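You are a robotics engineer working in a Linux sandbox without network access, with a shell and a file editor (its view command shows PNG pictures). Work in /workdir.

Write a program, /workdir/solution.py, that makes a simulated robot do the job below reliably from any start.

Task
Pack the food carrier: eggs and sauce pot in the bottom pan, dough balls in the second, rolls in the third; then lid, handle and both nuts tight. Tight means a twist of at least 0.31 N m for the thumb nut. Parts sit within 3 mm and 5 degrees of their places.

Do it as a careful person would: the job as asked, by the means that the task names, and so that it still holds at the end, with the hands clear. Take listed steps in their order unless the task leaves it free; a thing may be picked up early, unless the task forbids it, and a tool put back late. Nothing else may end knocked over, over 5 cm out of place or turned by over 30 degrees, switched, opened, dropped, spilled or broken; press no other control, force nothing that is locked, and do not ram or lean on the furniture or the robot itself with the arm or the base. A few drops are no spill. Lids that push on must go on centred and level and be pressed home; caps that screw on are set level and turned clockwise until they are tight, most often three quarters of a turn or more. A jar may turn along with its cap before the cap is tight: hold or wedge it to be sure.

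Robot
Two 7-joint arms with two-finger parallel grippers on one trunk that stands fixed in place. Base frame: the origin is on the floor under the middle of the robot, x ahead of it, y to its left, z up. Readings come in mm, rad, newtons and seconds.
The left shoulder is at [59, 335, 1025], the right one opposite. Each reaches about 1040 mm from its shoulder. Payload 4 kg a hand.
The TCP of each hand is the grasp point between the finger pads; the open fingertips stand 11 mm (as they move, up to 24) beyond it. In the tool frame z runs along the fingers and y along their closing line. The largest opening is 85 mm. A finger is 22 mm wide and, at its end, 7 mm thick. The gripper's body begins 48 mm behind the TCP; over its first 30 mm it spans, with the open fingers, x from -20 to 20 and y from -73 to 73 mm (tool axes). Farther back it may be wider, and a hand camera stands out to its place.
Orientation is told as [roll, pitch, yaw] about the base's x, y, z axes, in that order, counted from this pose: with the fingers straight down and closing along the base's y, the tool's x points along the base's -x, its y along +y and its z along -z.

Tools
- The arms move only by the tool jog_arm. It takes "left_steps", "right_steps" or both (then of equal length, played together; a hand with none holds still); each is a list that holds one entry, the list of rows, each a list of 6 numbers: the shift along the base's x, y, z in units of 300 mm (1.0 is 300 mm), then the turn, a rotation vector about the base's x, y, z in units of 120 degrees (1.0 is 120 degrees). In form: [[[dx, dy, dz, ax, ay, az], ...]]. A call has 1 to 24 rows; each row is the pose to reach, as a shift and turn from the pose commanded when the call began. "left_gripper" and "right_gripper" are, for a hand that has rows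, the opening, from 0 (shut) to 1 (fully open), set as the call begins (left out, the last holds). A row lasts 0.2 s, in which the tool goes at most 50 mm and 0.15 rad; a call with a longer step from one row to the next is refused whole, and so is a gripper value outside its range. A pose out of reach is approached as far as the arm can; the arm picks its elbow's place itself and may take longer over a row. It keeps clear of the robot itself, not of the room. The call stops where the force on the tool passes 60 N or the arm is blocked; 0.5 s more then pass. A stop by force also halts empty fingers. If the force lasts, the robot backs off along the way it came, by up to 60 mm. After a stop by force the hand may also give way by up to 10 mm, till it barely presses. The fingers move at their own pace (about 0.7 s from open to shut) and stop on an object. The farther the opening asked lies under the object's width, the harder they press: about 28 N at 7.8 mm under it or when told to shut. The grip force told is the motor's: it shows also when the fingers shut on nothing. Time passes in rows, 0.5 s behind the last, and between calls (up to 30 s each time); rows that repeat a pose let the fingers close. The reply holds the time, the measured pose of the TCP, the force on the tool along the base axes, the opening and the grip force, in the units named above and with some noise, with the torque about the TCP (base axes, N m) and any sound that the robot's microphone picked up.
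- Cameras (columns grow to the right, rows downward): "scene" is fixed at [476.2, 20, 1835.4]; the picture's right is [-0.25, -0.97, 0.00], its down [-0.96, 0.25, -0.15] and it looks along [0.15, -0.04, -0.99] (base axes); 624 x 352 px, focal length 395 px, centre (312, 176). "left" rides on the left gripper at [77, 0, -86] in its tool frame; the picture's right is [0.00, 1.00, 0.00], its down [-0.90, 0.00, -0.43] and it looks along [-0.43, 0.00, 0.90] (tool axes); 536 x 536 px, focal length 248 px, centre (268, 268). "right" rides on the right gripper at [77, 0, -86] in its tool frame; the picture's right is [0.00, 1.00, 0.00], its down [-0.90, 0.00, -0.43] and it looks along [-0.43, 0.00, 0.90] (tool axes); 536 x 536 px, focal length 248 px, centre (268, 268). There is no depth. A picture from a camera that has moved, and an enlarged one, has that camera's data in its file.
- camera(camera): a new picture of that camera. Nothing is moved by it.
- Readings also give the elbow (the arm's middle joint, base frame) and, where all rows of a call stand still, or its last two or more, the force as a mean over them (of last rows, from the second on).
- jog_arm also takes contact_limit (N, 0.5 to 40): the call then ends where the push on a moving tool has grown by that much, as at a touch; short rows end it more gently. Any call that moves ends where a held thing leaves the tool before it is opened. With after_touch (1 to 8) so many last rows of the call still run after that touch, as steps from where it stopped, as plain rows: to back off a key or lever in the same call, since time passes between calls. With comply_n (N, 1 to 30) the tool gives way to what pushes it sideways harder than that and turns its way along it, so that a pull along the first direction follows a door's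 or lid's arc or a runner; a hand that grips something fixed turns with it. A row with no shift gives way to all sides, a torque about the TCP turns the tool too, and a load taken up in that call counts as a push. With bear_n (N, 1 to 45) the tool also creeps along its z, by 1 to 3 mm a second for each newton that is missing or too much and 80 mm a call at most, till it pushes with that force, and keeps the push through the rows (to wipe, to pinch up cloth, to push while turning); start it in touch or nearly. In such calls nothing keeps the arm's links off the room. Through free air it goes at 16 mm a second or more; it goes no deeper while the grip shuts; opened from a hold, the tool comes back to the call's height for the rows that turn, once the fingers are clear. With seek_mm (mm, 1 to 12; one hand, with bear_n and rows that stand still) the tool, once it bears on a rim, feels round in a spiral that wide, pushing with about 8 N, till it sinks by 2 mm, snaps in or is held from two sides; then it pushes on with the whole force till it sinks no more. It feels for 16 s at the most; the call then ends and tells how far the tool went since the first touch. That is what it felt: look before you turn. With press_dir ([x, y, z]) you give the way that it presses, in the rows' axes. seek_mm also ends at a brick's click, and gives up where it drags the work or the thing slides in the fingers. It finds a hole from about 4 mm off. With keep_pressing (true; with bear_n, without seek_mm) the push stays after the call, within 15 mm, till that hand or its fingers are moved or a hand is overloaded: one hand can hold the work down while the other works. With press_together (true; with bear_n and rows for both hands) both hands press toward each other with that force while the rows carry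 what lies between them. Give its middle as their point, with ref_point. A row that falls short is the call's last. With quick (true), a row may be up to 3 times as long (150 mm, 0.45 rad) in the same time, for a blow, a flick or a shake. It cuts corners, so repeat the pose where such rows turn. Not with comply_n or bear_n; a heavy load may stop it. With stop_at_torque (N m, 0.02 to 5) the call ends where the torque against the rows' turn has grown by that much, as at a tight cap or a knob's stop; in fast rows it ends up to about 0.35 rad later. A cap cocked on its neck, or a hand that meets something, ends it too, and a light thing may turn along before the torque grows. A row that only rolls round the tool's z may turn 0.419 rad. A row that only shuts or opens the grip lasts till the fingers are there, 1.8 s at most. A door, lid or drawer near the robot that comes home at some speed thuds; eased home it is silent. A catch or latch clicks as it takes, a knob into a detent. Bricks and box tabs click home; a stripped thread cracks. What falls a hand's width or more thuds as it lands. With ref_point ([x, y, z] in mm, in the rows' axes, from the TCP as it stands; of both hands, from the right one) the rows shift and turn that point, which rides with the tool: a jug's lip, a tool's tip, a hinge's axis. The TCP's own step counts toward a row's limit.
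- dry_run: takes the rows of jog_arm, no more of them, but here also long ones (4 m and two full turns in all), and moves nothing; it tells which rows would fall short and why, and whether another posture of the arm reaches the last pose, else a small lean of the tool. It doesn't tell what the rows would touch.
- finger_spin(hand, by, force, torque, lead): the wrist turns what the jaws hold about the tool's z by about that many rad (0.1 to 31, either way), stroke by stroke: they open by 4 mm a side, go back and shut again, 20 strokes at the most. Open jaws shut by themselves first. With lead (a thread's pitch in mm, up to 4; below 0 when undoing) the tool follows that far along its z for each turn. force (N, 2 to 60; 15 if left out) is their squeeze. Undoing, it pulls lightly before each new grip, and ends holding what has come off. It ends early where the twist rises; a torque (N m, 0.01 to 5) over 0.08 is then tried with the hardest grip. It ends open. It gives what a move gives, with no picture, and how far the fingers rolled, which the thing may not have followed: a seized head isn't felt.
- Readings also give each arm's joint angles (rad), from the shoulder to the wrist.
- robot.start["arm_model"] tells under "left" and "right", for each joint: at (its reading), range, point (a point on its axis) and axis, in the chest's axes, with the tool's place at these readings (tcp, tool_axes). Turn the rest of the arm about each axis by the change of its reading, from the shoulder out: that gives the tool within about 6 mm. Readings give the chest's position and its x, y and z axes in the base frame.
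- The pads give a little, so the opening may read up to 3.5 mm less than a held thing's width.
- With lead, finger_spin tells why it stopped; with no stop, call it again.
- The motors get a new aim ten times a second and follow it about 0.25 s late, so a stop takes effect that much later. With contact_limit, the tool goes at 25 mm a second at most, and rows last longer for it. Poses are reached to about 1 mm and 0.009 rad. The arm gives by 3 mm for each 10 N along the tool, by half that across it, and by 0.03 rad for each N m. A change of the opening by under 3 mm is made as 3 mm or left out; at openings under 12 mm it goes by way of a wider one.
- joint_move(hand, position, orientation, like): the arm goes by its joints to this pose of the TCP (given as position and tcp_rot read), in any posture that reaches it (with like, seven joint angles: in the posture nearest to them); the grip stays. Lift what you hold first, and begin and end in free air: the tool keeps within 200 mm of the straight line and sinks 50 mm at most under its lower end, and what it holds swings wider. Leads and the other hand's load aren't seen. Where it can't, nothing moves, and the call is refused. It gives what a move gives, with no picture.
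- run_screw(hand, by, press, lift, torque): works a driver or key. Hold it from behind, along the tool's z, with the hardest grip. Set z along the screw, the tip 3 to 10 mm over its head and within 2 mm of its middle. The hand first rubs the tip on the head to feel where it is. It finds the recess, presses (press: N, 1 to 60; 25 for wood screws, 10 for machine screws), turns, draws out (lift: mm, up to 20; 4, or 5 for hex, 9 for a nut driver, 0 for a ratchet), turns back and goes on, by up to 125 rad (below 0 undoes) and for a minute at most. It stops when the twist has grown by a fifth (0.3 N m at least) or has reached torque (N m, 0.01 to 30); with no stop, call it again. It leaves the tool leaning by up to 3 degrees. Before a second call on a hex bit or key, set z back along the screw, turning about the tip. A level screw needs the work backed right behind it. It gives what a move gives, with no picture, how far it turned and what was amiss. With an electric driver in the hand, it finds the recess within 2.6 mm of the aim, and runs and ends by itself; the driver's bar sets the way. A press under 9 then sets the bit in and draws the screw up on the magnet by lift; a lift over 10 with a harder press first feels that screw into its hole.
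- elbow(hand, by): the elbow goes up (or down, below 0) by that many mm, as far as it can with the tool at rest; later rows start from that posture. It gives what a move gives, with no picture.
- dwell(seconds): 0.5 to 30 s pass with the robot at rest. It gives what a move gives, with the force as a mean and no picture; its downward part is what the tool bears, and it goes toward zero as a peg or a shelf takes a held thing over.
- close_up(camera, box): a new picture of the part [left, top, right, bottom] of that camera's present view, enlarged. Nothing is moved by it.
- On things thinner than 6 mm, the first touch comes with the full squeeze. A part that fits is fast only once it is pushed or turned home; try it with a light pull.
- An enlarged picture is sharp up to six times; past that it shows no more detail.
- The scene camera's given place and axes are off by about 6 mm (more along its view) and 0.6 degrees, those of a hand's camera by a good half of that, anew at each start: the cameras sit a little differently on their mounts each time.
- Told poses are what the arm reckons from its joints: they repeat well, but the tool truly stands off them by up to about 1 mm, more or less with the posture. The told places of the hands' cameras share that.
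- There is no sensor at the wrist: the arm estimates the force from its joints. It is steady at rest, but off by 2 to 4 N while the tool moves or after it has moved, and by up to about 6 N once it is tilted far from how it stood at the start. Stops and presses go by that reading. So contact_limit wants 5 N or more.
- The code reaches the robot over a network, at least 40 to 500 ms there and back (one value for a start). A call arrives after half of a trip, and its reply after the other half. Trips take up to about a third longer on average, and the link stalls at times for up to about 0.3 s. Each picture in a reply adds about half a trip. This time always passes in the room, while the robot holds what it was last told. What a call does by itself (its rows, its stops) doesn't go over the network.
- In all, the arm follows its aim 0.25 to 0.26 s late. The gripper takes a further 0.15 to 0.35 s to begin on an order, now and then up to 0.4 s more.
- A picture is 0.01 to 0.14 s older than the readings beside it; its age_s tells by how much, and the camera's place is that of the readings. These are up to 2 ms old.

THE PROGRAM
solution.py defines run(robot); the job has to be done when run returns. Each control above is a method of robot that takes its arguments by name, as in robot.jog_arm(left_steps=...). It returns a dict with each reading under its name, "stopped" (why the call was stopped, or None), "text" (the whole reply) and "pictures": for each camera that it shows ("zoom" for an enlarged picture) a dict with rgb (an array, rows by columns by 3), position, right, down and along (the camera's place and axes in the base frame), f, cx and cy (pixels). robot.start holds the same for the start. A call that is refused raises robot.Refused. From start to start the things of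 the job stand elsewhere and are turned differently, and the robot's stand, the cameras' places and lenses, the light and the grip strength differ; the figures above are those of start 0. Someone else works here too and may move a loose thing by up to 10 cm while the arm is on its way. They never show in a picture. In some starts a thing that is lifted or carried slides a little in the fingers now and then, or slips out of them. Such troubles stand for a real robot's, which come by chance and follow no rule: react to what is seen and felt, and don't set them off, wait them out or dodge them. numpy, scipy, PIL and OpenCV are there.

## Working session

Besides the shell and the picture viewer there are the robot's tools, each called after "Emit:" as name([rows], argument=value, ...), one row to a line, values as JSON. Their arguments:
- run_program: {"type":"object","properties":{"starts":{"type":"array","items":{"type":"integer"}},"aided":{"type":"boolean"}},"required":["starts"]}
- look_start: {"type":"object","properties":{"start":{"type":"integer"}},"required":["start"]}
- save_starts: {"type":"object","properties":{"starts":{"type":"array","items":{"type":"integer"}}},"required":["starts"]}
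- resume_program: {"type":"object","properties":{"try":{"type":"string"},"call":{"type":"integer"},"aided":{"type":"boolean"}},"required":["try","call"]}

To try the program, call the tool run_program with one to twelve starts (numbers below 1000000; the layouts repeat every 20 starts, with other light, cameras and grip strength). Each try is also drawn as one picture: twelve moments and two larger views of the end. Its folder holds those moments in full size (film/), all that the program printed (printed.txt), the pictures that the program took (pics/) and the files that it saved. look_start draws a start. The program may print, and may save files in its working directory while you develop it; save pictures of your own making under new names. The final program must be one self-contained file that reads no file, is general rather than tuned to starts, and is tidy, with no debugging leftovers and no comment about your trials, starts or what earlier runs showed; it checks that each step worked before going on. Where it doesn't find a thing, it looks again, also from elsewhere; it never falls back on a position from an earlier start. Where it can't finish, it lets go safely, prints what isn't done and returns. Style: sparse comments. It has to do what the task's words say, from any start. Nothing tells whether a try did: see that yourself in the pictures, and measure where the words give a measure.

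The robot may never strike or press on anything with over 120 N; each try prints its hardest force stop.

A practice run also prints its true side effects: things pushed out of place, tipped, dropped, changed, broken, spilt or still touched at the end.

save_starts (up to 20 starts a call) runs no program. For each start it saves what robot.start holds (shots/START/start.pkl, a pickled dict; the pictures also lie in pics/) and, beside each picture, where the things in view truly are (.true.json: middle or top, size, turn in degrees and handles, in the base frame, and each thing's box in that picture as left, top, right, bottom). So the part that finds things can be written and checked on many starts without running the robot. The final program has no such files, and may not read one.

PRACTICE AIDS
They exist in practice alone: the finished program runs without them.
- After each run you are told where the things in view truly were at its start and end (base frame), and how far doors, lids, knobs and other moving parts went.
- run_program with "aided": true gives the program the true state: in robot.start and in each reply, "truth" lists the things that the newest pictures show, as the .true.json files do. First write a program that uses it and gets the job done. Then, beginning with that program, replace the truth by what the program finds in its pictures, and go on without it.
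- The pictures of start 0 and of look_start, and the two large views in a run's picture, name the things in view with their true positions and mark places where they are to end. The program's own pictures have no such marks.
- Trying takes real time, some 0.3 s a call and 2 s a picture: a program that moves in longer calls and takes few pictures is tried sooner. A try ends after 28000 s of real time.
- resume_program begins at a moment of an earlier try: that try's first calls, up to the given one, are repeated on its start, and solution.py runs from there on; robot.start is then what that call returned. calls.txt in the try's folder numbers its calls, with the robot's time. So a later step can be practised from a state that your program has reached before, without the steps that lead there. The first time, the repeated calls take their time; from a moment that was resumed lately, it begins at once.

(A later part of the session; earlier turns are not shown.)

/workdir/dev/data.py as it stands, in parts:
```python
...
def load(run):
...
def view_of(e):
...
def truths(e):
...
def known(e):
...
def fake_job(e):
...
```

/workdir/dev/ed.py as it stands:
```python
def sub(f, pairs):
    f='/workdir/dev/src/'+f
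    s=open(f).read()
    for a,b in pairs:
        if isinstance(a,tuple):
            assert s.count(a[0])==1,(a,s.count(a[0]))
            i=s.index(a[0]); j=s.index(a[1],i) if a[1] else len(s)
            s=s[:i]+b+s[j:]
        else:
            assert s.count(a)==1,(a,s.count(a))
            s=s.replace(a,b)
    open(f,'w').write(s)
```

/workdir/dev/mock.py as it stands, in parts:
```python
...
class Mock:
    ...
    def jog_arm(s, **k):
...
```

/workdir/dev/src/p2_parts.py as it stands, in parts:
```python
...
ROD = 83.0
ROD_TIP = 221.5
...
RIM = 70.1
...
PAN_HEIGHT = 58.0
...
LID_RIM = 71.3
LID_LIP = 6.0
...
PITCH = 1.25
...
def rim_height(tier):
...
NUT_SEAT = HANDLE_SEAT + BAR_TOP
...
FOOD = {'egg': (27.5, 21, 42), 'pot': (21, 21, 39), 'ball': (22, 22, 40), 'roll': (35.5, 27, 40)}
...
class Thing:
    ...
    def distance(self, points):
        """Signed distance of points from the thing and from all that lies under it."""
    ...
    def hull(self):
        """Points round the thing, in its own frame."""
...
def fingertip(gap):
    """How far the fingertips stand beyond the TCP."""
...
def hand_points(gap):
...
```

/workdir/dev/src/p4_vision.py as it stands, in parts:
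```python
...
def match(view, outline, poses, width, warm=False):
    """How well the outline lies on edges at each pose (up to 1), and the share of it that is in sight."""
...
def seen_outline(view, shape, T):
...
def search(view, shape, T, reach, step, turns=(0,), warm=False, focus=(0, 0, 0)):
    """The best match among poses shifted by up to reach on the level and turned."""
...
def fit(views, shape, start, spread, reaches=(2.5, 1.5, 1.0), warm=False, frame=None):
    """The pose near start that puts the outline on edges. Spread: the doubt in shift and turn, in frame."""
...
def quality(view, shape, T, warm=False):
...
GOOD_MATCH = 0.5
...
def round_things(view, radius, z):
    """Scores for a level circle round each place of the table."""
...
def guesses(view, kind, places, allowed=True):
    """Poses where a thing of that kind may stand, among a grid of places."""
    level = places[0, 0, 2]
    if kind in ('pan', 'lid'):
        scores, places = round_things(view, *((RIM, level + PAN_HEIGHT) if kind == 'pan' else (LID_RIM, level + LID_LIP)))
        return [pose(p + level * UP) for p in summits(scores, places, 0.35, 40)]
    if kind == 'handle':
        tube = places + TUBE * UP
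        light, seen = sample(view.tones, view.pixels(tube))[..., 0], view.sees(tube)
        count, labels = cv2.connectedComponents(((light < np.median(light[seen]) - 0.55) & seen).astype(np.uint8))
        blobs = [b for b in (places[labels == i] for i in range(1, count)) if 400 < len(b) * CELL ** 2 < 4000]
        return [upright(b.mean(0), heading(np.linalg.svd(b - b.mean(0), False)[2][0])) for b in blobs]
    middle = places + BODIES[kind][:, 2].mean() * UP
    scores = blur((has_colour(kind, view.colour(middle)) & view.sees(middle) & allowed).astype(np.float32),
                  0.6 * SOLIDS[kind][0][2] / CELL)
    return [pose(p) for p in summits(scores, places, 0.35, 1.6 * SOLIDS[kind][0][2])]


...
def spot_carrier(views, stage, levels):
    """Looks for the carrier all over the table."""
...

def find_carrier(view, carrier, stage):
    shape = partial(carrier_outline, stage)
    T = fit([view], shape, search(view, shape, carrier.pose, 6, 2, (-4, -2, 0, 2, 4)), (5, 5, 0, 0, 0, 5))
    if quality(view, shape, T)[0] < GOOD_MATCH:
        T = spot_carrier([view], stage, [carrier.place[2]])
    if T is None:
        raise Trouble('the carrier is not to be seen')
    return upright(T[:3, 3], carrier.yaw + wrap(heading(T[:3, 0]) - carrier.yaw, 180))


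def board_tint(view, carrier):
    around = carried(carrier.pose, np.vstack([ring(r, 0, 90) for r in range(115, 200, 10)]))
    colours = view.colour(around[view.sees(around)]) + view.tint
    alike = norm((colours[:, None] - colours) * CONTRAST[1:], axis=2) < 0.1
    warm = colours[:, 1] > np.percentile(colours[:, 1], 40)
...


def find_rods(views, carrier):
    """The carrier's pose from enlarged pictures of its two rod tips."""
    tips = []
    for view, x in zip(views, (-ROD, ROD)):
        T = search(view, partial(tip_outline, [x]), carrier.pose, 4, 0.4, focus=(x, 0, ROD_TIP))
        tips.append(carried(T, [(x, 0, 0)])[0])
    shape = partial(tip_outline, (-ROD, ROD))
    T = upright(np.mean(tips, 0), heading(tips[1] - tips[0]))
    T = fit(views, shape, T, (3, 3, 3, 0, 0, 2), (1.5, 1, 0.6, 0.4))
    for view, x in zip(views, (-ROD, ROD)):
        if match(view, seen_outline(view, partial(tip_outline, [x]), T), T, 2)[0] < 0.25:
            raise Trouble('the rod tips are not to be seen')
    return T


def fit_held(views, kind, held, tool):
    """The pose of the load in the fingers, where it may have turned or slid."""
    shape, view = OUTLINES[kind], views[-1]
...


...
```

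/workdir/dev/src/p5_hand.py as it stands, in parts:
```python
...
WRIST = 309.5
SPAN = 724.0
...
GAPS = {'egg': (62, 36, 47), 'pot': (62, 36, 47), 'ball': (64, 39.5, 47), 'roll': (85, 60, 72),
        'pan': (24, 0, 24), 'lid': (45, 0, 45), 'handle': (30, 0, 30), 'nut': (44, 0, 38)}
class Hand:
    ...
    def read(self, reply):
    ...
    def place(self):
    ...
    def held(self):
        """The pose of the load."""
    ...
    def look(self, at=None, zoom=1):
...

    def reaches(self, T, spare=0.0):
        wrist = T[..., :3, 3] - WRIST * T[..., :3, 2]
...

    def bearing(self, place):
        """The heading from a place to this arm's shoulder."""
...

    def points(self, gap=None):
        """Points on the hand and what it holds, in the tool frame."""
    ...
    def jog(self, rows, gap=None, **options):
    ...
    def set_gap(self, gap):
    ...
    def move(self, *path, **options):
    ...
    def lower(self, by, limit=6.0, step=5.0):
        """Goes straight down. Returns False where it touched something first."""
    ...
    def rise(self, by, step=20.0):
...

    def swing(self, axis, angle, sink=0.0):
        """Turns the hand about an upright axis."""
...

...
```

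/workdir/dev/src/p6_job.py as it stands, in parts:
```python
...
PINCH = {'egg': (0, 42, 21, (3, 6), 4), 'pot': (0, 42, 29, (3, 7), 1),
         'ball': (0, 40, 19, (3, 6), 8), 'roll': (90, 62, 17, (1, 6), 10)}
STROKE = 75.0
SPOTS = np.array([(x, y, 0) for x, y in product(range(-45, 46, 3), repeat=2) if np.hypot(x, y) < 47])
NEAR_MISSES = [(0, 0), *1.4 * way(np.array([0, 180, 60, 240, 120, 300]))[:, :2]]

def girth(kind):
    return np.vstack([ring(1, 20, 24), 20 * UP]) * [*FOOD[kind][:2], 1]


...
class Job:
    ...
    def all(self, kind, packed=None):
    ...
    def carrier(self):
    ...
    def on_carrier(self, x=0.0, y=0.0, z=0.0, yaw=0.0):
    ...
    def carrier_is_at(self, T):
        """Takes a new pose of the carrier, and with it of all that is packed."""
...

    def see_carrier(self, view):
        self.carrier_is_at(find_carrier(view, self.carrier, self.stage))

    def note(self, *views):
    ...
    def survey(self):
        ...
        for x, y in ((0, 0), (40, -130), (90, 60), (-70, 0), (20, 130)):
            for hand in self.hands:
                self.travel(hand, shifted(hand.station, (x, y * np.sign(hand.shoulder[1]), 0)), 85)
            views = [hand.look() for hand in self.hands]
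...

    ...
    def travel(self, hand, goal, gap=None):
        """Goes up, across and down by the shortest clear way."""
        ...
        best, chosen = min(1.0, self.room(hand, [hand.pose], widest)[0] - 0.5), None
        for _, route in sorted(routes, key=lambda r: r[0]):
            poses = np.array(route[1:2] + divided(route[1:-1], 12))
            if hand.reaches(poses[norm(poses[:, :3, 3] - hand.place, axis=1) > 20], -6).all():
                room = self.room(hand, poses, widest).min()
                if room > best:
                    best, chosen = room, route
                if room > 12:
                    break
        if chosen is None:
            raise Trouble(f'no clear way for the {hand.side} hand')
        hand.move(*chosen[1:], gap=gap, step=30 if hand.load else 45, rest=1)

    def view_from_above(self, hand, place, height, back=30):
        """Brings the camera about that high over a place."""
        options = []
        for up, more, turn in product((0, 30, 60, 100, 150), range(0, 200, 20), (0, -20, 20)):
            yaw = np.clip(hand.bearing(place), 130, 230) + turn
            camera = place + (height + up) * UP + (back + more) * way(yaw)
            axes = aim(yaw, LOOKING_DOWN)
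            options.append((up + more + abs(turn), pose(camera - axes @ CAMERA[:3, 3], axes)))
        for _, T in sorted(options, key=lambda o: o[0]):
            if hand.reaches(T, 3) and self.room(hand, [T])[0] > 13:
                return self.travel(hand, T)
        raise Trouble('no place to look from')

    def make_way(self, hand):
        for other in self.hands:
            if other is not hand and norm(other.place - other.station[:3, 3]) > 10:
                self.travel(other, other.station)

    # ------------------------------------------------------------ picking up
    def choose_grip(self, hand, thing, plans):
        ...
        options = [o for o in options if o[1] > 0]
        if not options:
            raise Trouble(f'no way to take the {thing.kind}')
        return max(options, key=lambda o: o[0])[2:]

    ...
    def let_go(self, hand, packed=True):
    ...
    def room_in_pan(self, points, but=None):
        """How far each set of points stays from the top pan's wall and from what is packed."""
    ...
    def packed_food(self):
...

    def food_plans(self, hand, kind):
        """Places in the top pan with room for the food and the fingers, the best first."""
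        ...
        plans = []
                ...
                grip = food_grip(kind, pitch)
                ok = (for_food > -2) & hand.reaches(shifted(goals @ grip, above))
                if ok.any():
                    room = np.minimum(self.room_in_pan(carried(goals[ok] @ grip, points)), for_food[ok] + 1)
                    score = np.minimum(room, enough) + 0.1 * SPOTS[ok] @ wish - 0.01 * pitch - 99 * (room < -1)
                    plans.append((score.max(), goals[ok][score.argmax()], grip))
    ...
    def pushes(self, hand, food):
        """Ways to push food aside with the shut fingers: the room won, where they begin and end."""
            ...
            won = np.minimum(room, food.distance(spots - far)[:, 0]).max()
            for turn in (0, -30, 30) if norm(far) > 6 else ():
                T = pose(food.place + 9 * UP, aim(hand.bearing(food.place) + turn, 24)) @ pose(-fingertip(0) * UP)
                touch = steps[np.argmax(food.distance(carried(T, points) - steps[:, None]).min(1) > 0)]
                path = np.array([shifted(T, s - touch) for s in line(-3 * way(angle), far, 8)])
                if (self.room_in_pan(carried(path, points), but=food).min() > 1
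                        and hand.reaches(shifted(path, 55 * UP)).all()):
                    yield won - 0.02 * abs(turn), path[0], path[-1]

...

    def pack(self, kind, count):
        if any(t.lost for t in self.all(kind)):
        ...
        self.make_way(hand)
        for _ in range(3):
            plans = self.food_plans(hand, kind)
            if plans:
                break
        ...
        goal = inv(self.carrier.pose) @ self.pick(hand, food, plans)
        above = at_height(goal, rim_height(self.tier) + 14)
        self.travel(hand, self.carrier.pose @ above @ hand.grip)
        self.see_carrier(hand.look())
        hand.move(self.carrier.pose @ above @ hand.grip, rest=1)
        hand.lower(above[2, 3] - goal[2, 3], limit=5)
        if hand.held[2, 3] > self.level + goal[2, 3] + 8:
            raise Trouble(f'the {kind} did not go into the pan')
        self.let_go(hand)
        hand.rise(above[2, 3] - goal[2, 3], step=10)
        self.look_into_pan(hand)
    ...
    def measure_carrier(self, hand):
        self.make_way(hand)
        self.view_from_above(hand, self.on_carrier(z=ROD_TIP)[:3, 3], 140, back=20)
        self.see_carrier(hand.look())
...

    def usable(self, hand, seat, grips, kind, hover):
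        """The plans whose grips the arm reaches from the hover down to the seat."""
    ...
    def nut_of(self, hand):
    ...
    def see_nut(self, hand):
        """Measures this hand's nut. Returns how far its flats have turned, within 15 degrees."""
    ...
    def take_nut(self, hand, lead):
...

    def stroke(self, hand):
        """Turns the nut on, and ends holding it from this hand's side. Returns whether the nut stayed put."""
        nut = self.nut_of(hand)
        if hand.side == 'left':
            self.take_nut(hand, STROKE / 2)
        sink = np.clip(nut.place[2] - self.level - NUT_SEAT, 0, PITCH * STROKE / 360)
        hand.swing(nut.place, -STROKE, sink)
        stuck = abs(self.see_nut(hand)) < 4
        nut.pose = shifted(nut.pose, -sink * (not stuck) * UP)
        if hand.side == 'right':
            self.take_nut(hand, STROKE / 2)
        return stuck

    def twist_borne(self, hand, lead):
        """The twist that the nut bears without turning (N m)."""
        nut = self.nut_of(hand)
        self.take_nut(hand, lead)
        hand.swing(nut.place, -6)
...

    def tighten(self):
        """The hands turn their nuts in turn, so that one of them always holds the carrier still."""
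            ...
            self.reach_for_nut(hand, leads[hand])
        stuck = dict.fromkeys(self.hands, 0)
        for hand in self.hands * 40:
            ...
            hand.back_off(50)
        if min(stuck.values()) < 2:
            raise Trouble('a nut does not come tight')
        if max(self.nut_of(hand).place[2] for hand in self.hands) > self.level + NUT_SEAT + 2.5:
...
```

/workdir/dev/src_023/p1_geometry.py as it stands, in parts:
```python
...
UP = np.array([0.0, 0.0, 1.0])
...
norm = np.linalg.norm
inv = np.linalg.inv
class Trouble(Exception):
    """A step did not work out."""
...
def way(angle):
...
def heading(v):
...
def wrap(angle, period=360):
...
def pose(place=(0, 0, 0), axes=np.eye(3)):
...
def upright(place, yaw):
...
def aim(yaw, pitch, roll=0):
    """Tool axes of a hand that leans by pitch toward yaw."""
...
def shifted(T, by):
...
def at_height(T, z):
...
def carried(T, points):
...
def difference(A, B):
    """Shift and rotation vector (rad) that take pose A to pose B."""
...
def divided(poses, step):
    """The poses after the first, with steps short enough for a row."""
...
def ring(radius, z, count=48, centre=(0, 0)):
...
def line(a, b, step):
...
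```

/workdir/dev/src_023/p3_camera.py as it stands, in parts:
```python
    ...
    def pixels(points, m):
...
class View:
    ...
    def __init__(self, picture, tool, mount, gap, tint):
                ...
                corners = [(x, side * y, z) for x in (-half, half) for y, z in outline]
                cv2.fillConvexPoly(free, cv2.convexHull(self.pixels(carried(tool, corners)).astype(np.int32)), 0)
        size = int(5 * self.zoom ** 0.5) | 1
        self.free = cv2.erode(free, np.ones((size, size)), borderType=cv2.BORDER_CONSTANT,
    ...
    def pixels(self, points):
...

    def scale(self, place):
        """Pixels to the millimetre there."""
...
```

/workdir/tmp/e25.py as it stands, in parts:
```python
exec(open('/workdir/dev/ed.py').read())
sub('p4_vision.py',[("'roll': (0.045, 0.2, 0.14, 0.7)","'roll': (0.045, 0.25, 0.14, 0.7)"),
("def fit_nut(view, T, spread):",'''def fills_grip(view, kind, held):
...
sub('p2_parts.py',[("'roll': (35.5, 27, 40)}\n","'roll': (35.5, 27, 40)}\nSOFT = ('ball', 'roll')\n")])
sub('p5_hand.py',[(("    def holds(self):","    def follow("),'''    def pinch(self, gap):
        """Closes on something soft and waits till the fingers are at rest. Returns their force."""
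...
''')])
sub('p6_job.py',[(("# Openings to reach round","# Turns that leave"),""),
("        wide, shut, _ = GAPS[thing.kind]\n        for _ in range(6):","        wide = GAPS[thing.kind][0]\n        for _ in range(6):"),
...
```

```bash
cd /workdir; cp -r dev/src dev/src_025; cat > tmp/e1.py <<'E'
exec(open('/workdir/dev/ed.py').read())
sub('p4_vision.py',[
(('def find_carrier(view, carrier, stage):','def board_tint'),'''def find_carrier(view, carrier, stage, afresh):
    """The carrier's pose. While its rim stays about in place, it is taken not to have turned."""
    shape = partial(carrier_outline, stage)
    T = fit([view], shape, search(view, shape, carrier.pose, 6, 2), (5, 5, 0, 0, 0, 0))
    if afresh or quality(view, shape, T)[0] < GOOD_MATCH:
        T = spot_carrier([view], stage, [carrier.place[2]])
    if T is None:
        raise Trouble('the carrier is not to be seen')
    return upright(T[:3, 3], carrier.yaw + wrap(heading(T[:3, 0]) - carrier.yaw, 180))


'''),
(('def find_rods(views, carrier):','def fit_held'),'''def find_rods(views, carrier):
    """The carrier's pose from enlarged pictures of its two rod tips, if they show."""
    shapes = [partial(tip_outline, [x]) for x in (-ROD, ROD)]
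    best = 0.25, None
    for turn in (0, -4, 4, -8, 8):
        start, tips = carrier.pose @ upright((0, 0, 0), turn), []
        for view, shape, x in zip(views, shapes, (-ROD, ROD)):
            tips.append(carried(search(view, shape, start, 4, 0.4, focus=(x, 0, ROD_TIP)), [(x, 0, 0)])[0])
        T = upright(np.mean(tips, 0), heading(tips[1] - tips[0]))
        T = fit(views, partial(tip_outline, (-ROD, ROD)), T, (3, 3, 3, 0, 0, 2), (1.5, 1, 0.6, 0.4))
        score = min(match(view, seen_outline(view, shape, T), T, 2)[0] for view, shape in zip(views, shapes))
        best = max(best, (score - 0.01 * abs(turn), T), key=lambda b: b[0])
    return best[1]


'''),
("""        scores, places = round_things(view, *((RIM, level + PAN_HEIGHT) if kind == 'pan' else (LID_RIM, level + LID_LIP)))
""","""        radius, height = (RIM, PAN_HEIGHT) if kind == 'pan' else (LID_RIM, LID_LIP)
        scores, places = round_things(view, radius, level + height)
"""),
])
sub('p5_hand.py',[
(('    def reaches(self','    def bearing'),'''    def spare_reach(self, T):
        wrist = T[..., :3, 3] - WRIST * T[..., :3, 2]
        return np.where(T[..., 1, 1] < 0.1, SPAN - norm(wrist - self.shoulder, axis=-1), -SPAN)

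    def reaches(self, T):
        return self.spare_reach(T) > 0

'''),
])
sub('p6_job.py',[
("""    return np.vstack([ring(1, 20, 24), 20 * UP]) * [*FOOD[kind][:2], 1]
""","""    points = ring(1, 0, 24)
    points /= norm(points, 3 if kind == 'roll' else 2, axis=1)[:, None]
    return np.vstack([points, 0 * UP]) * FOOD[kind] + 20 * UP
"""),
("""    def see_carrier(self, view):
        self.carrier_is_at(find_carrier(view, self.carrier, self.stage))
""","""    def see_carrier(self, view, afresh=False):
        self.carrier_is_at(find_carrier(view, self.carrier, self.stage, afresh))
"""),
(("        for _, route in sorted(routes","    def view_from_above"),'''        for _, route in sorted(routes, key=lambda r: r[0]):
            poses = np.array(route[1:2] + divided(route[1:-1], 12))
            spare = hand.spare_reach(poses[norm(poses[:, :3, 3] - hand.place, axis=1) > 20]).min(initial=0)
            room = min(self.room(hand, poses, widest).min(), spare + 19) if spare > -19 else best
            if room > best:
                best, chosen = room, route
            if room > 12:
                break
        if chosen is None:
            raise Trouble(f'no clear way for the {hand.side} hand')
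        if hand.load:
            chosen = self.kept_low(hand, chosen)
        hand.move(*chosen[1:], gap=gap, step=30 if hand.load else 45, rest=1)

    def kept_low(self, hand, route):
        """The route, with the load just above the loose things till it has to rise."""
        _, first, second, *rest = route
        poses = np.array([first] + divided([first, second], 12))
        tops = [t.place[2] + t.height for t in self.things if not t.packed and t is not hand.load
                and norm(poses[:, :2, 3] - t.place[:2], axis=1).min() < 250]
        lowest = carried(first, hand.points())[:, 2].min()
        drop = np.clip(lowest - max(tops, default=0) - 13, 0, first[2, 3] - hand.place[2])
        clear = np.cumprod([(self.room(hand, shifted(poses, -k * drop * UP)) > (25 if k < 1 else 12))
                            for k in (0.2, 0.4, 0.6, 0.8, 1)], 1).all(0)
        if drop < 20 or clear.sum() < 4:
            return route
        last = poses[clear.sum() - 2]
        return [hand.pose, shifted(first, -drop * UP), shifted(last, -drop * UP), last, second, *rest]

'''),
("if hand.reaches(T, 3) and","if hand.spare_reach(T) > 3 and"),
("    def food_plans(self, hand, kind):","    def food_plans(self, hand, kind, least):"),
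("ok = (for_food > -2) &","ok = (for_food > least) &"),
("carried(goals[ok] @ grip, points)), for_food[ok] + 1)","carried(goals[ok] @ grip, points)), for_food[ok])"),
("99 * (room < -1)","99 * (room < least)"),
("""        if not options:
            raise Trouble('no room in the pan')
""","""        if not options:
            return
"""),
("""        for _ in range(3):
            plans = self.food_plans(hand, kind)
""","""        for least in (2.5, 2, 0, -2):
            plans = self.food_plans(hand, kind, least)
"""),
(("        above = at_height(goal, rim","        self.let_go(hand)\n        hand.rise(above"),'''        above = at_height(goal, rim_height(self.tier) + 14)
        self.look_past_load(hand, self.carrier.pose @ above)
        self.travel(hand, self.carrier.pose @ above @ hand.grip)
        hand.lower(above[2, 3] - goal[2, 3], limit=5)
        if hand.held[2, 3] > self.level + goal[2, 3] + 8:
            hand.rise(self.level + above[2, 3] - hand.held[2, 3], step=10)
            raise Trouble(f'the {kind} did not go into the pan')
'''),
("    def pack(self, kind, count):",'''    def look_past_load(self, hand, above):
        """Brings the food to the pan's near side, where it leaves the rim in sight, and finds the carrier again."""
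        T = pose((*self.carrier.place[:2], above[2, 3]), above[:3, :3]) @ hand.grip
        poses = [shifted(T, back * way(heading(T[:3, 1]) - 90)) for back in range(20, 110, 10)]
        self.travel(hand, poses[np.minimum(self.room(hand, poses), 12).argmax()])
        self.see_carrier(hand.look())

    def pack(self, kind, count):'''),
(("        self.view_from_above(hand, self.on_carrier(z=ROD_TIP)","    def usable"),'''        for again, (height, back) in enumerate([(140, 20), (170, 60), (120, 90)]):
            self.view_from_above(hand, self.on_carrier(z=ROD_TIP)[:3, 3], height, back)
            self.see_carrier(hand.look(), afresh=again > 1)
            T = find_rods([hand.look(self.on_carrier(x, 0, ROD_TIP)[:3, 3], 4) for x in (-ROD, ROD)], self.carrier)
            if T is not None:
                return self.carrier_is_at(T)
        raise Trouble('the rod tips are not to be seen')

'''),
])
E
python3 tmp/e1.py; cat dev/t_rods.py; cat > tmp/pu.py <<'E'
exec(open('/workdir/dev/data.py').read())
for run in sys.argv[1:]:
    L=load(run); out=[]
    def show(job,hand,kind,least):
        plans=job.food_plans(hand,kind,least)
        if not plans: return kind+' none'
        goal,grip=plans[0]; drop=PINCH[kind][-1]
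        ff=job.room_in_pan(carried(goal,girth(kind)-drop*UP)[None])[0]
        pts=hand_points(GAPS[kind][2]); fi=job.room_in_pan(carried(goal@grip,pts[pts[:,2]>-180])[None])[0]
        d=goal[:3,3]-job.carrier.place
        return '%s r%.0f@%.0f y%.0f f%.1f h%.1f'%(kind[0],norm(d[:2]),heading(d),heading(goal[:3,0]),ff,fi)
    for i,e in enumerate(L):
        if e['tag']=='pack':
            p=L[i-1]; job,hand=fake_job(p); kind=e['load']
            out.append(show(job,hand,kind,2.5))
            if 'none' in out[-1]:
                t=time.time()
                opts=[(*push,food) for food in job.packed_food() for push in job.pushes(hand,food)]
                w,a,b,food=max(opts,key=lambda o:o[0])
                d=b[:3,3]-a[:3,3]; 
                out.append('push won %.1f from %s by %.0f@%.0f yaw %.0f (%d opts %.1fs)'%(w,(a[:3,3]-job.carrier.place).round(),norm(d),heading(d),heading(a[:3,1])-90,len(opts),time.time()-t))
                food.pose=shifted(food.pose,d*(1-3/norm(d)))
                out.append(show(job,hand,kind,2.5))
    print(run[9:],' | '.join(out))
E
python3 tmp/pu.py 025_start1 025_start33 025_start9 025_start70 025_start54
```

```text
exec(open('/workdir/dev/data.py').read())
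ims=[]
for run in sys.argv[1:]:
    L=load(run); out=[]
    for i,e in enumerate(L):
        if 'measure_carrier' in e['tag'] and e['zoom'] and L[i-1]['zoom']:
            V=[view_of(f) for f in L[i-1:i+1]]; C=[t for t in known(e) if t.kind=='carrier'][0]
            tips=[]
            for view, x in zip(V, (-ROD, ROD)):
                T = search(view, partial(tip_outline, [x]), C.pose, 4, 0.4, focus=(x, 0, ROD_TIP))
                tips.append(carried(T, [(x, 0, 0)])[0])
            shape = partial(tip_outline, (-ROD, ROD))
            T = upright(np.mean(tips, 0), heading(tips[1] - tips[0]))
            T = fit(V, shape, T, (3, 3, 3, 0, 0, 2), (1.5, 1, 0.6, 0.4))
            q=[match(view, seen_outline(view, partial(tip_outline, [x]), T), T, 2) for view,x in zip(V,(-ROD,ROD))]
            out.append('%d%s %.2f/%.2f d%.1f'%(e['n'],e['side'][0],q[0][0],q[1][0],norm(difference(C.pose,T)[:3])))
            if min(q[0][0],q[1][0])<0.3 and len(ims)<12:
                for v,x in zip(V,(-ROD,ROD)):
                    p=carried(T,[(x,0,ROD_TIP)])[0]
                    ims.append(np.hstack([crop(v.rgb,v,p,14),crop(draw(v,shape,T),v,p,14)]))
    print(run,' | '.join(out))
if ims: sheet(ims,4,'rods.png',380)Traceback (most recent call last):
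  File "/workdir/tmp/pu.py", line 19, in <module>
    w,a,b,food=max(opts,key=lambda o:o[0])
               ~~~^^^^^^^^^^^^^^^^^^^^^^^^
ValueError: max() iterable argument is empty
```

```bash
cd /workdir; cat > tmp/pu2.py <<'E'
exec(open('/workdir/dev/data.py').read())
L=load('025_start1')
i=[i for i,e in enumerate(L) if e['tag']=='pack'][-1]
self,hand=fake_job(L[i-1]); food=self.packed_food()[0]
print(food.place,self.carrier.place,food.yaw)
points = hand_points(0)
points = points[points[:, 2] > -100]
for angle in range(150, 230, 15):
    steps = np.arange(0, 80, 2.0)[:, None] * way(angle)
    free = self.room_in_pan(carried(food.pose, girth(food.kind)) + steps[:, None], but=food)
    far = steps[max(np.argmax(free < min(free[0], 2) - 0.5) - 1, 0)]
    for turn in (0,-30,30):
        T = pose(food.place + 9 * UP, aim(hand.bearing(food.place) + turn, 24)) @ pose(-fingertip(0) * UP)
        touch = steps[np.argmax(food.distance(carried(T, points) - steps[:, None]).min(1) > 0)]
        path = np.array([shifted(T, s - touch) for s in line(-3 * way(angle), far, 8)])
        print(angle,turn,norm(far),norm(touch),self.room_in_pan(carried(path, points), but=food),hand.spare_reach(shifted(path, 55 * UP)))
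E
python3 tmp/pu2.py
```

```text
[771.13  31.88 845.29] [789.06  38.09 727.39] -84.63364724288122
150 0 20.0 54.0 [-10.78  -5.81  -3.75   2.54] [-0.51  3.89  8.24 12.53]
150 -30 20.0 56.00000000000001 [-0.54  0.8   7.99 10.72] [-17.77 -13.94 -10.17  -6.47]
150 30 20.0 46.0 [-13.48  -7.41  -1.65   1.03] [-20.34 -15.45 -10.6   -5.8 ]
165 0 19.999999999999996 54.0 [ 0.86  4.93 -0.74  0.99] [-10.87  -5.14   0.56   6.22]
165 -30 19.999999999999996 50.0 [ 5.91 10.21 16.58 17.57] [-25.3  -20.05 -14.84  -9.68]
165 30 19.999999999999996 48.0 [-6.73 -1.28  2.77  2.2 ] [-30.11 -23.98 -17.88 -11.81]
180 0 18.0 52.0 [ 9.39  4.61 -1.7   0.9 ] [-16.76 -10.64  -4.54   1.55]
180 -30 18.0 50.0 [17.57 19.04 22.34 24.07] [-33.48 -27.65 -21.85 -16.06]
180 30 18.0 50.0 [1.63 6.02 9.59 4.71] [-37.8  -31.44 -25.08 -18.74]
195 0 16.0 52.0 [13.69  8.41  4.89  4.83] [-21.09 -15.09  -9.09  -3.1 ]
195 -30 16.0 50.0 [13.73 15.12 18.26 22.58] [-38.84 -32.96 -27.09 -21.23]
195 30 16.0 52.0 [10.02 14.9  16.76 13.88] [-42.75 -36.65 -30.55 -24.46]
210 0 14.000000000000002 52.0 [20.04 17.48 14.54 13.03] [-22.14 -16.66 -11.19  -5.73]
210 -30 14.000000000000002 54.0 [ 2.37  3.67  7.93 13.08] [-44.94 -39.46 -33.97 -28.5 ]
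210 30 14.000000000000002 56.00000000000001 [14.3  18.94 23.41 25.3 ] [-46.36 -40.92 -35.49 -30.05]
225 0 14.0 54.00000000000001 [11.15 14.86 18.28 18.91] [-21.69 -16.43 -11.19  -5.95]
225 -30 14.0 56.0 [-2.02  0.33  5.89  8.93] [-45.76 -40.37 -34.99 -29.61]
225 30 14.0 56.0 [14.57 20.08 25.3  29.85] [-42.56 -37.46 -32.37 -27.29]
```

```bash
cd /workdir; cat > tmp/e2.py <<'E'
exec(open('/workdir/dev/ed.py').read())
sub('p6_job.py',[
("""            for turn in (0, -30, 30) if norm(far) > 6 else ():
                T = pose(food.place + 9 * UP, aim(hand.bearing(food.place) + turn, 24)) @ pose(-fingertip(0) * UP)
""","""            for turn, pitch in product((0, -30, 30), (24, 30, 35)) if norm(far) > 6 else ():
                T = pose(food.place + 11 * UP, aim(hand.bearing(food.place) + turn, pitch)) @ pose(-fingertip(0) * UP)
"""),
("                    yield won - 0.02 * abs(turn), path[0], path[-1]","""                    askew = abs(wrap(angle - hand.bearing(food.place) - turn, 180))
                    yield won - 0.02 * (abs(turn) + pitch + askew), path[0], path[-1]"""),
("line(-3 * way(angle), far, 8)","line(-5 * way(angle), far, 8)"),
(".min() > 1\n",".min() > 2\n"),
])
E
python3 tmp/e2.py; sed -i 's/1-3\/norm/1-5\/norm/' tmp/pu.py; python3 tmp/pu.py 025_start1 025_start33 025_start9 025_start70 025_start54
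```

```text
1 p r36@-156 y-153 f10.8 h3.4 | e r33@95 y-113 f8.4 h3.5 | e r32@-34 y167 f5.6 h4.9 | b r36@-156 y-153 f9.8 h3.1 | b r33@85 y-123 f12.9 h3.7 | b r30@-45 y167 f9.6 h4.1 | r r21@-172 y97 f16.7 h2.9 | roll none | push won 36.7 from [ 25. -20. 150.] by 25@165 yaw -183 (6 opts 0.3s) | r r28@32 y117 f6.3 h6.1
33 p r36@-156 y-153 f10.8 h3.4 | e r33@95 y-113 f8.1 h3.2 | e r34@-38 y167 f6.5 h3.5 | b r36@-156 y-153 f9.8 h3.1 | b r33@85 y-123 f12.3 h3.7 | b r30@-45 y167 f9.1 h5.2 | r r21@-172 y97 f16.6 h2.9 | roll none | push won 37.1 from [ 27.   6. 150.] by 21@-165 yaw -153 (6 opts 0.4s) | r r30@37 y127 f5.9 h6.8
9 p r36@-156 y-153 f10.8 h3.4 | e r33@95 y-113 f8.4 h3.3 | e r32@-41 y167 f6.8 h4.5 | b r36@-156 y-153 f9.8 h3.1 | b r33@85 y-123 f12.9 h3.8 | b r30@-45 y167 f9.0 h4.8 | r r21@-172 y97 f16.6 h2.9 | roll none | push won 37.8 from [ 16.  23. 150.] by 21@-150 yaw -152 (11 opts 0.4s) | r r30@37 y127 f7.5 h6.8
70 p r36@-156 y-153 f10.8 h3.4 | e r33@95 y-113 f8.4 h3.4 | e r32@-41 y167 f7.5 h4.5 | b r36@-156 y-153 f9.8 h3.1 | b r33@85 y-123 f12.9 h3.8 | b r30@-53 y167 f7.6 h3.7 | r r21@-172 y97 f16.7 h2.9 | roll none | push won 36.6 from [ 31.  -6. 149.] by 21@180 yaw -183 (7 opts 0.4s) | r r28@32 y117 f6.1 h6.1
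54 p r36@-156 y-153 f10.8 h3.4 | e r33@95 y-113 f8.4 h3.4 | e r34@-38 y167 f7.0 h3.4 | b r36@-156 y-153 f9.8 h3.1 | b r33@85 y-123 f12.9 h3.7 | b r30@-53 y167 f5.2 h3.5 | r r21@-172 y97 f16.7 h2.9 | roll none | push won 37.2 from [ 19.  20. 150.] by 21@-150 yaw -152 (7 opts 0.4s) | r r30@37 y127 f6.9 h6.8
```

```bash
cd /workdir; cat > tmp/e3.py <<'E'
exec(open('/workdir/dev/ed.py').read())
sub('p5_hand.py',[
(("    def swing(self",None),'''    def swing(self, axis, angle, sink=0.0, **options):
        """Turns the hand about an upright axis. Returns the angle that a stop left undone."""
        count = int(np.ceil(abs(angle) / 7.6))
        start, before = shifted(self.pose, -axis), heading(self.pose[:3, 1])
        shares = np.minimum(np.arange(1, count + 2) / count, 1)
        stop = self.jog([difference(start, upright(-sink * k * UP, angle * k) @ start) for k in shares], **options)
        if stop and 'torque' not in stop:
            raise Trouble(f'the {self.side} hand was stopped in its turn')
        return wrap(before + angle - heading(self.pose[:3, 1])) if stop else 0


'''),
])
sub('p6_job.py',[
("min(free[0], 2) - 0.5","min(free[0], 5) - 0.5"),
("STROKE = 75.0\n","STROKE = 75.0\nTIGHT = 0.35\n"),
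(("    def stroke(self, hand):","    def tighten"),'''    def stroke(self, hand):
        """Turns the nut on, and ends holding it from this hand's side.
        Returns whether the nut stayed put, and whether the twist rose to that of a tight nut."""
        nut = self.nut_of(hand)
        if hand.side == 'left':
            self.take_nut(hand, STROKE / 2)
        sink = np.clip(nut.place[2] - self.level - NUT_SEAT, 0, PITCH * STROKE / 360)
        undone = hand.swing(nut.place, -STROKE, sink, stop_at_torque=TIGHT)
        if undone:
            hand.swing(nut.place, undone)
        stuck = abs(self.see_nut(hand)) < 4
        nut.pose = shifted(nut.pose, -sink * (not stuck) * UP)
        if hand.side == 'right':
            self.take_nut(hand, STROKE / 2)
        return stuck, bool(undone)

'''),
(("        stuck = dict.fromkeys","        for hand in self.hands:\n            hand.set_gap(GAPS['nut'][2])"),'''        stuck, felt = dict.fromkeys(self.hands, 0), dict.fromkeys(self.hands, False)
        for hand in self.hands * 40:
            if stuck[hand] < (2 if felt[hand] else 5):
                stayed, rose = self.stroke(hand)
                stuck[hand], felt[hand] = (stuck[hand] + 1, felt[hand] or rose) if stayed else (0, False)
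'''),
("""        if min(stuck.values()) < 2:
""","""        if min(stuck.values()) < 2 or not all(felt.values()):
"""),
])
E
python3 tmp/e3.py; grep -h -o "STOP.*torque.*" runs/*/trace.txt | head -3; grep -h "torque" runs/0*/calls.txt | head -3 | cut -c1-300; grep -rh "stop_at_torque" dev/*.py | head -3
cat > dev/x_twist.py <<'E'


_stroke = Job.stroke
STROKES = {'left': [], 'right': []}


def _logged_stroke(self, hand):
    out = _stroke(self, hand)
    STROKES[hand.side].append('.fsS'[2 * out[0] + out[1]])
    if STROKES[hand.side][-2:] in (['S', 'S'], ['s', 'S'], ['S', 's']) or STROKES[hand.side][-5:] == ['s'] * 5:
        nut, got = self.nut_of(hand), []
        for limit in (0.5, 0.7, 1.0):
            self.take_nut(hand, STROKE / 2)
            left = hand.swing(nut.place, -45, stop_at_torque=limit)
            got.append((limit, round(45 + left) if left else None))
            if not left:
                break
        turned = self.see_nut(hand)
        self.take_nut(hand, STROKE / 2 * (1 if hand.side == 'right' else -1))
        print(hand.side, ''.join(STROKES[hand.side]), got, 'turned %.1f' % turned, 'grip', hand.squeeze)
    return out


Job.stroke = _logged_stroke
E
cat > dev/t_rods.py <<'E'
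exec(open('/workdir/dev/data.py').read())
for run in sys.argv[1:]:
    L=load(run); out=[]
    for i,e in enumerate(L):
        if 'measure_carrier' in e['tag'] and e['zoom'] and L[i-1]['zoom']:
            V=[view_of(f) for f in L[i-1:i+1]]; C=[t for t in known(e) if t.kind=='carrier'][0]
            tc=[t for t in truths(e) if t.kind=='carrier'][0]
            t=time.time(); T=find_rods(V,C)
            out.append('%d%s '%(e['n'],e['side'][0])+('None' if T is None else '%.1f %.1f %.1f y%.1f'%(*(T[:3,3]-tc.place),wrap(heading(T[:3,0])-tc.yaw,180))))
    print(run[4:],' | '.join(out), '%.1fs'%(time.time()-t))
E
python3 dev/t_rods.py 025_start9 025_start1 025_start70 025_start54 & python3 dev/t_rods.py 025_start6 025_start27 025_start33 025_start48; wait
```

```text
start6 10r 0.6 0.3 -0.8 y-0.0 | 66l 1.4 -0.4 -0.8 y0.0 | 179l 1.7 -0.4 -0.5 y0.0 | 249r 0.5 0.2 -1.0 y-0.0 | 275l 1.6 -0.4 -0.9 y0.0 | 306l 1.5 -0.1 -0.8 y0.1 | 339r 0.4 -0.0 -0.8 y-0.0 0.2s
start27 10r 0.5 0.1 -0.9 y-0.1 | 66l 0.0 -1.2 -1.2 y-0.2 | 159l 0.2 -1.2 -1.3 y-0.1 | 229r 0.0 0.1 -1.4 y-0.0 | 267l 0.2 -1.2 -1.4 y-0.1 | 306l 0.3 -1.1 -1.4 y-0.1 | 338r 0.2 -0.6 -0.8 y-0.0 0.3s
start33 10r 0.4 -0.6 -1.4 y-0.1 | 66l 0.3 -2.1 -0.7 y-0.1 | 165l 0.3 -1.7 -0.9 y-0.2 0.2s
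start48 10r 0.2 0.1 -1.5 y-0.0 | 66l 0.8 -0.5 -0.4 y-0.1 | 84l 0.7 -0.6 -0.6 y-0.1 | 234l 1.1 -0.8 -0.5 y-0.1 | 316r 0.2 0.3 -1.4 y-0.0 | 342l 1.1 -0.5 -0.6 y-0.0 | 379l 1.0 -0.3 -0.6 y-0.1 | 402r 0.1 -0.2 -1.6 y-0.0 0.3s
start9 10r -0.0 0.6 -1.0 y0.0 | 66l 0.6 -1.0 -1.3 y0.0 | 162l 0.5 -0.9 -1.2 y-0.0 | 237r -0.1 0.4 -1.2 y0.0 | 247r -0.0 0.3 -1.3 y0.1 | 257r 0.2 0.5 -1.2 y0.0 | 267r 0.1 0.4 -1.2 y-0.0 0.3s
start1 10r 0.5 -0.9 -1.7 y0.1 | 66l 0.4 -0.8 -0.9 y-0.1 | 164l 0.6 -0.7 -0.8 y-0.1 | 265r 0.5 -0.6 -1.7 y0.0 | 324l 0.6 -0.8 -1.0 y-0.0 | 358l 0.5 -0.6 -0.8 y-0.1 | 381r 0.3 -0.6 -1.5 y0.0 0.3s
start70 10r 0.9 0.7 -0.3 y0.1 | 66l -0.4 -0.9 -1.9 y-0.4 | 156l 0.0 -0.8 -1.8 y-0.3 | 232r 0.8 0.4 0.4 y0.1 | 265l -0.2 -0.7 -2.2 y-0.3 | 373l -0.2 -0.6 -2.0 y-0.3 0.2s
start54 10r 0.8 -0.5 -0.8 y-0.0 | 66l 0.2 -1.0 -1.2 y-0.0 | 160l 0.6 -0.7 -1.6 y-0.0 | 236r 0.4 -0.6 -0.7 y-0.0 | 262l 0.3 -0.7 -1.6 y-0.1 | 291l 0.5 -0.7 -1.6 y-0.0 | 314r 0.5 -0.7 -0.7 y0.0 0.3s
```

```bash
cd /workdir; cat > tmp/kl.py <<'E'
exec(open('/workdir/dev/data.py').read())
L=load('025_start54')
for i,e in enumerate(L):
    if e['load'] and not L[i-1]['load']:
        p=L[i-1]; job,hand=fake_job(p); kind=e['load']
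        thing=min([t for t in job.all(kind,packed=False)],key=lambda t:norm(t.place-p['tool'][:3,3]))
        hand.load,hand.grip,hand.gap=thing,e['grip'],e['gap']
        T=p['tool']; hand.pose=at_height(T,thing.place[2]+30+e['grip'][2,3])
        hand.move=lambda *path,**k: print(kind,' '.join('(%.0f %.0f %.0f)'%tuple(carried(q@inv(hand.grip),[(0,0,0)])[0]-[0,0,728]) for q in (hand.pose,*path)),'%.1fs'%(time.time()-t), 'room %.0f'%job.room(hand,divided([hand.pose,*path],6)).min())
        t=time.time()
        if kind in FOOD:
            hand.look=lambda:None; job.see_carrier=lambda v:None
            job.look_past_load(hand,e['tool']@inv(e['grip']))
        else: job.travel(hand,e['tool'])
E
python3 tmp/kl.py
cat > solution.py <<'E'
def run(robot):
    for q in (0.02, 0.1):
        r = robot.jog_arm(left_steps=[[[0, 0, 0, 0, 0, -0.06 * k] for k in range(1, 5)]], stop_at_torque=q)
        print(r['stopped'], r['left_tcp_rot'])
E
```

```text
pot (595 -281 29) (595 -281 54) (694 -93 54) (694 -93 104) (754 21 104) (754 21 78) 0.1s room 14
egg (595 -113 29) (595 -113 54) (718 -65 54) (718 -65 229) (751 -52 229) (751 -52 78) 0.3s room 5
egg (594 -197 29) (594 -197 52) (622 -159 52) (622 -159 79) (770 45 79) (770 45 77) 0.1s room 14
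pan (795 239 29) (795 239 254) (789 39 254) (789 39 201) 0.3s room 9
ball (678 -107 29) (678 -107 29) (621 30 132) (771 30 132) (771 30 132) 0.1s room 14
ball (678 -182 29) (678 -182 52) (723 -77 90) (723 -77 117) (741 -36 132) (741 -36 132) 0.1s room 12
ball (678 -257 29) (678 -257 52) (726 -101 53) (726 -101 130) (770 44 131) (770 44 131) 0.1s room 13
pan (631 305 28) (631 305 82) (692 203 82) (692 203 253) (790 40 254) (790 40 201) 0.4s room 8
roll (764 -345 29) (764 -345 29) (619 36 185) (769 36 185) (769 36 185) 0.3s room 14
roll (674 -345 29) (674 -345 29) (622 32 184) (772 31 184) (772 31 184) 0.2s room 13
lid (805 -176 29) (805 -176 254) (790 40 255) (790 40 190) 0.3s room 7
handle (744 449 29) (744 449 29) (766 269 29) (766 269 254) (789 40 254) (789 40 215) 0.6s room 11
nut (615 140 29) (615 140 29) (702 131 59) (702 131 209) (789 122 239) (789 122 239) 0.1s room 12
nut (615 74 29) (615 74 29) (639 -44 241) (789 -43 241) (789 -43 241) 0.2s room 13
```

Emit:
run_program(starts=[0], aided=true)

```text
start 0: the program ran to its end; ended at 3 s after 2 calls; force stops 0; side effects: none; picture: runs/026_start0/film.png
truly, at the start (base frame, mm): stacking pan middle [629.0, 305.0, 757.0], turned -90.0 degrees; stacking pan middle [799.0, 305.0, 757.0], turned -90.0 degrees; boiled egg middle [594.0, -113.0, 748.0], turned -88.0 degrees; boiled egg middle [594.0, -198.0, 748.0], turned -88.0 degrees; sauce pot middle [594.0, -280.0, 747.0], turned -90.0 degrees; dough ball middle [678.0, -107.0, 745.0], turned -84.0 degrees; dough ball middle [678.0, -182.0, 745.0], turned -84.0 degrees; dough ball middle [678.0, -257.0, 745.0], turned -84.0 degrees; knotted roll middle [674.0, -345.0, 748.0], turned -90.0 degrees; knotted roll middle [764.0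, -345.0, 748.0], turned -90.0 degrees; carrier lid middle [804.0, -175.0, 742.0], turned -90.0 degrees; carrier handle middle [744.0, 450.0, 763.0], turned 0.0 degrees; thumb nut middle [614.0, 140.0, 736.0], turned -90.0 degrees; thumb nut middle [614.0, 75.0, 736.0], turned -90.0 degrees; carrier parts board middle [714.0, 40.0, 725.0], turned -90.0 degrees; bottom pan middle [789.0, 40.0, 839.0], turned -90.0 degrees
truly, at the end (base frame, mm): stacking pan middle [629.0, 305.0, 757.0], turned -90.0 degrees; stacking pan middle [799.0, 305.0, 757.0], turned -90.0 degrees; boiled egg middle [594.0, -113.0, 748.0], turned -88.0 degrees; boiled egg middle [594.0, -198.0, 748.0], turned -88.0 degrees; sauce pot middle [594.0, -280.0, 747.0], turned -90.0 degrees; dough ball middle [678.0, -107.0, 745.0], turned -84.0 degrees; dough ball middle [678.0, -182.0, 745.0], turned -84.0 degrees; dough ball middle [678.0, -257.0, 745.0], turned -84.0 degrees; knotted roll middle [674.0, -345.0, 748.0], turned -90.0 degrees; knotted roll middle [764.0, -345.0, 748.0], turned -90.0 degrees; carrier lid middle [804.0, -175.0, 742.0], turned -90.0 degrees; carrier handle middle [744.0, 450.0, 763.0], turned 0.0 degrees; thumb nut middle [614.0, 140.0, 736.0], turned -90.0 degrees; thumb nut middle [614.0, 75.0, 736.0], turned -90.0 degrees; carrier parts board middle [714.0, 40.0, 725.0], turned -90.0 degrees; bottom pan middle [789.0, 40.0, 839.0], turned -90.0 degrees
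stopped in row 2 (left hand): the torque grew by the amount asked; the commanded pose is now the measured one [0.0, -0.002, -0.004]
None [-0.002, -0.004, -0.504]
```

```bash
cd /workdir; cat > tmp/e4.py <<'E'
exec(open('/workdir/dev/ed.py').read())
sub('p3_camera.py',[
("""                cv2.fillConvexPoly(free, cv2.convexHull(self.pixels(carried(tool, corners)).astype(np.int32)), 0)
""","""                cv2.fillConvexPoly(free, self.shadow(carried(tool, corners)), 0)
"""),
("""    def scale(self, place):""",'''    def shadow(self, points):
        return cv2.convexHull(self.pixels(points).astype(np.int32))

    def without(self, points):
        """Leaves out what the body round these points hides."""
        cv2.fillConvexPoly(self.free, self.shadow(points), 0)
        return self

    def scale(self, place):'''),
])
E
python3 tmp/e4.py; cat > tmp/pl.py <<'E'
exec(open('/workdir/dev/data.py').read())
for run in sys.argv[1:]:
    out=[]
    for e in load(run):
        if e['tag']=='pack':
            K=known(e); c=[t for t in K if t.kind=='carrier'][0]; stage=sum(t.packed for t in K if t.kind=='pan')
            tc=[t for t in truths(e) if t.kind=='carrier'][0]
            shape=partial(carrier_outline,stage); c.pose=upright(c.place,tc.yaw+wrap(c.yaw-tc.yaw,360)//180*0+ (0 if abs(wrap(c.yaw-tc.yaw))<90 else 180))
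            r=[]
            for mask in (0,1):
                v=view_of(e)
                if mask: v.without(carried(e['tool']@inv(e['grip']),Thing(e['load'],None).hull()))
                T=fit([v], shape, search(v, shape, c.pose, 6, 2), (5, 5, 0, 0, 0, 0))
                r.append(norm((T[:3,3]-tc.place)[:2]))
            q=quality(v,shape,T)
            out.append('%.1f/%.1f/%.1f q%.2f s%.2f'%(norm((c.place-tc.place)[:2]),*r,*q))
    print(run[9:],' | '.join(out))
E
python3 tmp/pl.py 025_start33 025_start1 025_start9 025_start70 023_start2 023_start3 & python3 tmp/pl.py 025_start27 025_start6 025_start48 025_start54 023_start4 023_start5; wait
```

```text
27 0.5/0.7/1.0 q0.74 s0.71 | 1.5/1.1/0.8 q0.74 s0.49 | 1.3/1.4/1.4 q0.74 s0.45 | 2.0/1.0/0.9 q0.75 s0.84 | 0.7/0.9/0.9 q0.68 s0.51 | 1.2/1.8/1.8 q0.72 s0.55 | 2.0/0.5/0.4 q0.81 s0.80 | 0.5/1.1/1.0 q0.73 s0.28
6 0.7/1.0/0.9 q0.74 s0.71 | 1.3/1.4/1.4 q0.74 s0.51 | 1.1/0.7/0.7 q0.77 s0.45 | 1.7/0.5/0.5 q0.75 s0.83 | 0.3/1.2/1.2 q0.68 s0.54 | 1.1/0.6/0.6 q0.80 s0.58 | 1.6/0.7/0.7 q0.74 s0.79 | 0.5/0.6/0.6 q0.80 s0.39
48 0.2/0.3/0.3 q0.73 s0.68 | 1.2/0.6/0.6 q0.71 s0.50 | 0.8/0.3/0.3 q0.78 s0.43 | 2.3/1.2/1.2 q0.75 s0.80 | 0.7/1.0/1.0 q0.69 s0.55 | 0.8/1.7/1.7 q0.79 s0.54 | 1.9/1.5/1.5 q0.72 s0.79 | 1.4/0.5/0.6 q0.80 s0.41
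54 1.0/1.0/1.0 q0.74 s0.73 | 0.7/1.1/1.1 q0.69 s0.52 | 1.0/1.2/1.2 q0.79 s0.44 | 1.1/0.7/0.7 q0.77 s0.86 | 0.5/0.9/0.9 q0.63 s0.53 | 0.7/1.2/1.2 q0.83 s0.65 | 1.7/1.0/1.0 q0.74 s0.80 | 0.9/0.7/0.6 q0.81 s0.33
4 0.8/0.4/0.4 q0.72 s0.68 | 1.1/0.7/0.7 q0.70 s0.50 | 0.4/1.0/1.0 q0.77 s0.43 | 1.4/1.0/1.5 q0.75 s0.80 | 0.3/0.3/0.3 q0.68 s0.53 | 2.8/0.8/0.8 q0.83 s0.34 | 3.3/0.6/0.6 q0.75 s0.80 | 0.3/0.2/0.5 q0.76 s0.32
5 0.9/0.6/0.6 q0.72 s0.72 | 0.9/1.2/1.2 q0.73 s0.51 | 0.9/0.8/0.8 q0.79 s0.46 | 1.1/0.9/0.8 q0.74 s0.86 | 0.9/0.9/0.9 q0.66 s0.53 | 2.1/0.9/0.9 q0.82 s0.41 | 1.5/1.3/1.3 q0.79 s0.80 | 1.1/0.8/0.8 q0.79 s0.33
33 0.7/1.1/1.1 q0.72 s0.66 | 0.7/0.7/0.7 q0.69 s0.49 | 0.8/1.1/0.8 q0.60 s0.24 | 1.7/0.6/0.6 q0.75 s0.77 | 2.8/0.6/0.6 q0.68 s0.53 | 3.6/1.5/1.5 q0.80 s0.29 | 3.6/0.7/0.7 q0.76 s0.80 | 0.8/3.4/0.6 q0.67 s0.29
1 1.0/0.4/0.4 q0.72 s0.70 | 0.7/0.8/0.8 q0.72 s0.51 | 0.4/1.7/1.7 q0.75 s0.42 | 1.8/0.9/1.0 q0.78 s0.83 | 1.4/0.5/0.5 q0.68 s0.55 | 2.2/1.3/1.3 q0.77 s0.59 | 1.8/1.8/1.8 q0.76 s0.79 | 1.9/0.5/2.4 q0.71 s0.39
9 0.6/0.4/0.5 q0.68 s0.67 | 1.7/0.4/0.2 q0.66 s0.49 | 1.6/1.1/1.1 q0.75 s0.41 | 2.9/1.1/1.1 q0.72 s0.78 | 0.5/0.7/0.7 q0.62 s0.53 | 1.9/1.9/1.9 q0.74 s0.51 | 2.6/0.2/0.5 q0.70 s0.79 | 1.3/0.5/2.8 q0.73 s0.39
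70 1.1/1.3/1.2 q0.74 s0.70 | 1.7/1.2/1.2 q0.73 s0.51 | 1.1/0.7/0.7 q0.78 s0.45 | 1.8/1.6/1.6 q0.68 s0.83 | 1.5/0.9/0.9 q0.61 s0.53 | 1.0/1.0/1.0 q0.82 s0.61 | 1.6/1.1/1.1 q0.74 s0.80 | 1.4/0.9/0.8 q0.79 s0.36
2 0.4/0.3/0.3 q0.73 s0.69 | 0.9/0.9/0.9 q0.74 s0.51 | 0.7/0.4/0.4 q0.79 s0.43 | 1.2/0.7/0.7 q0.76 s0.82 | 0.7/1.2/1.2 q0.68 s0.53 | 1.4/0.4/0.4 q0.85 s0.40 | 0.9/0.7/0.7 q0.76 s0.80 | 0.7/0.4/0.4 q0.80 s0.37
3 0.6/0.7/0.7 q0.74 s0.69 | 0.9/0.6/0.6 q0.71 s0.50 | 1.0/0.7/0.7 q0.80 s0.45 | 1.2/1.0/1.0 q0.78 s0.80 | 1.2/0.6/0.6 q0.60 s0.54 | 0.7/0.9/0.9 q0.80 s0.46 | 1.2/0.6/0.5 q0.81 s0.79 | 0.9/1.0/0.6 q0.85 s0.40
```

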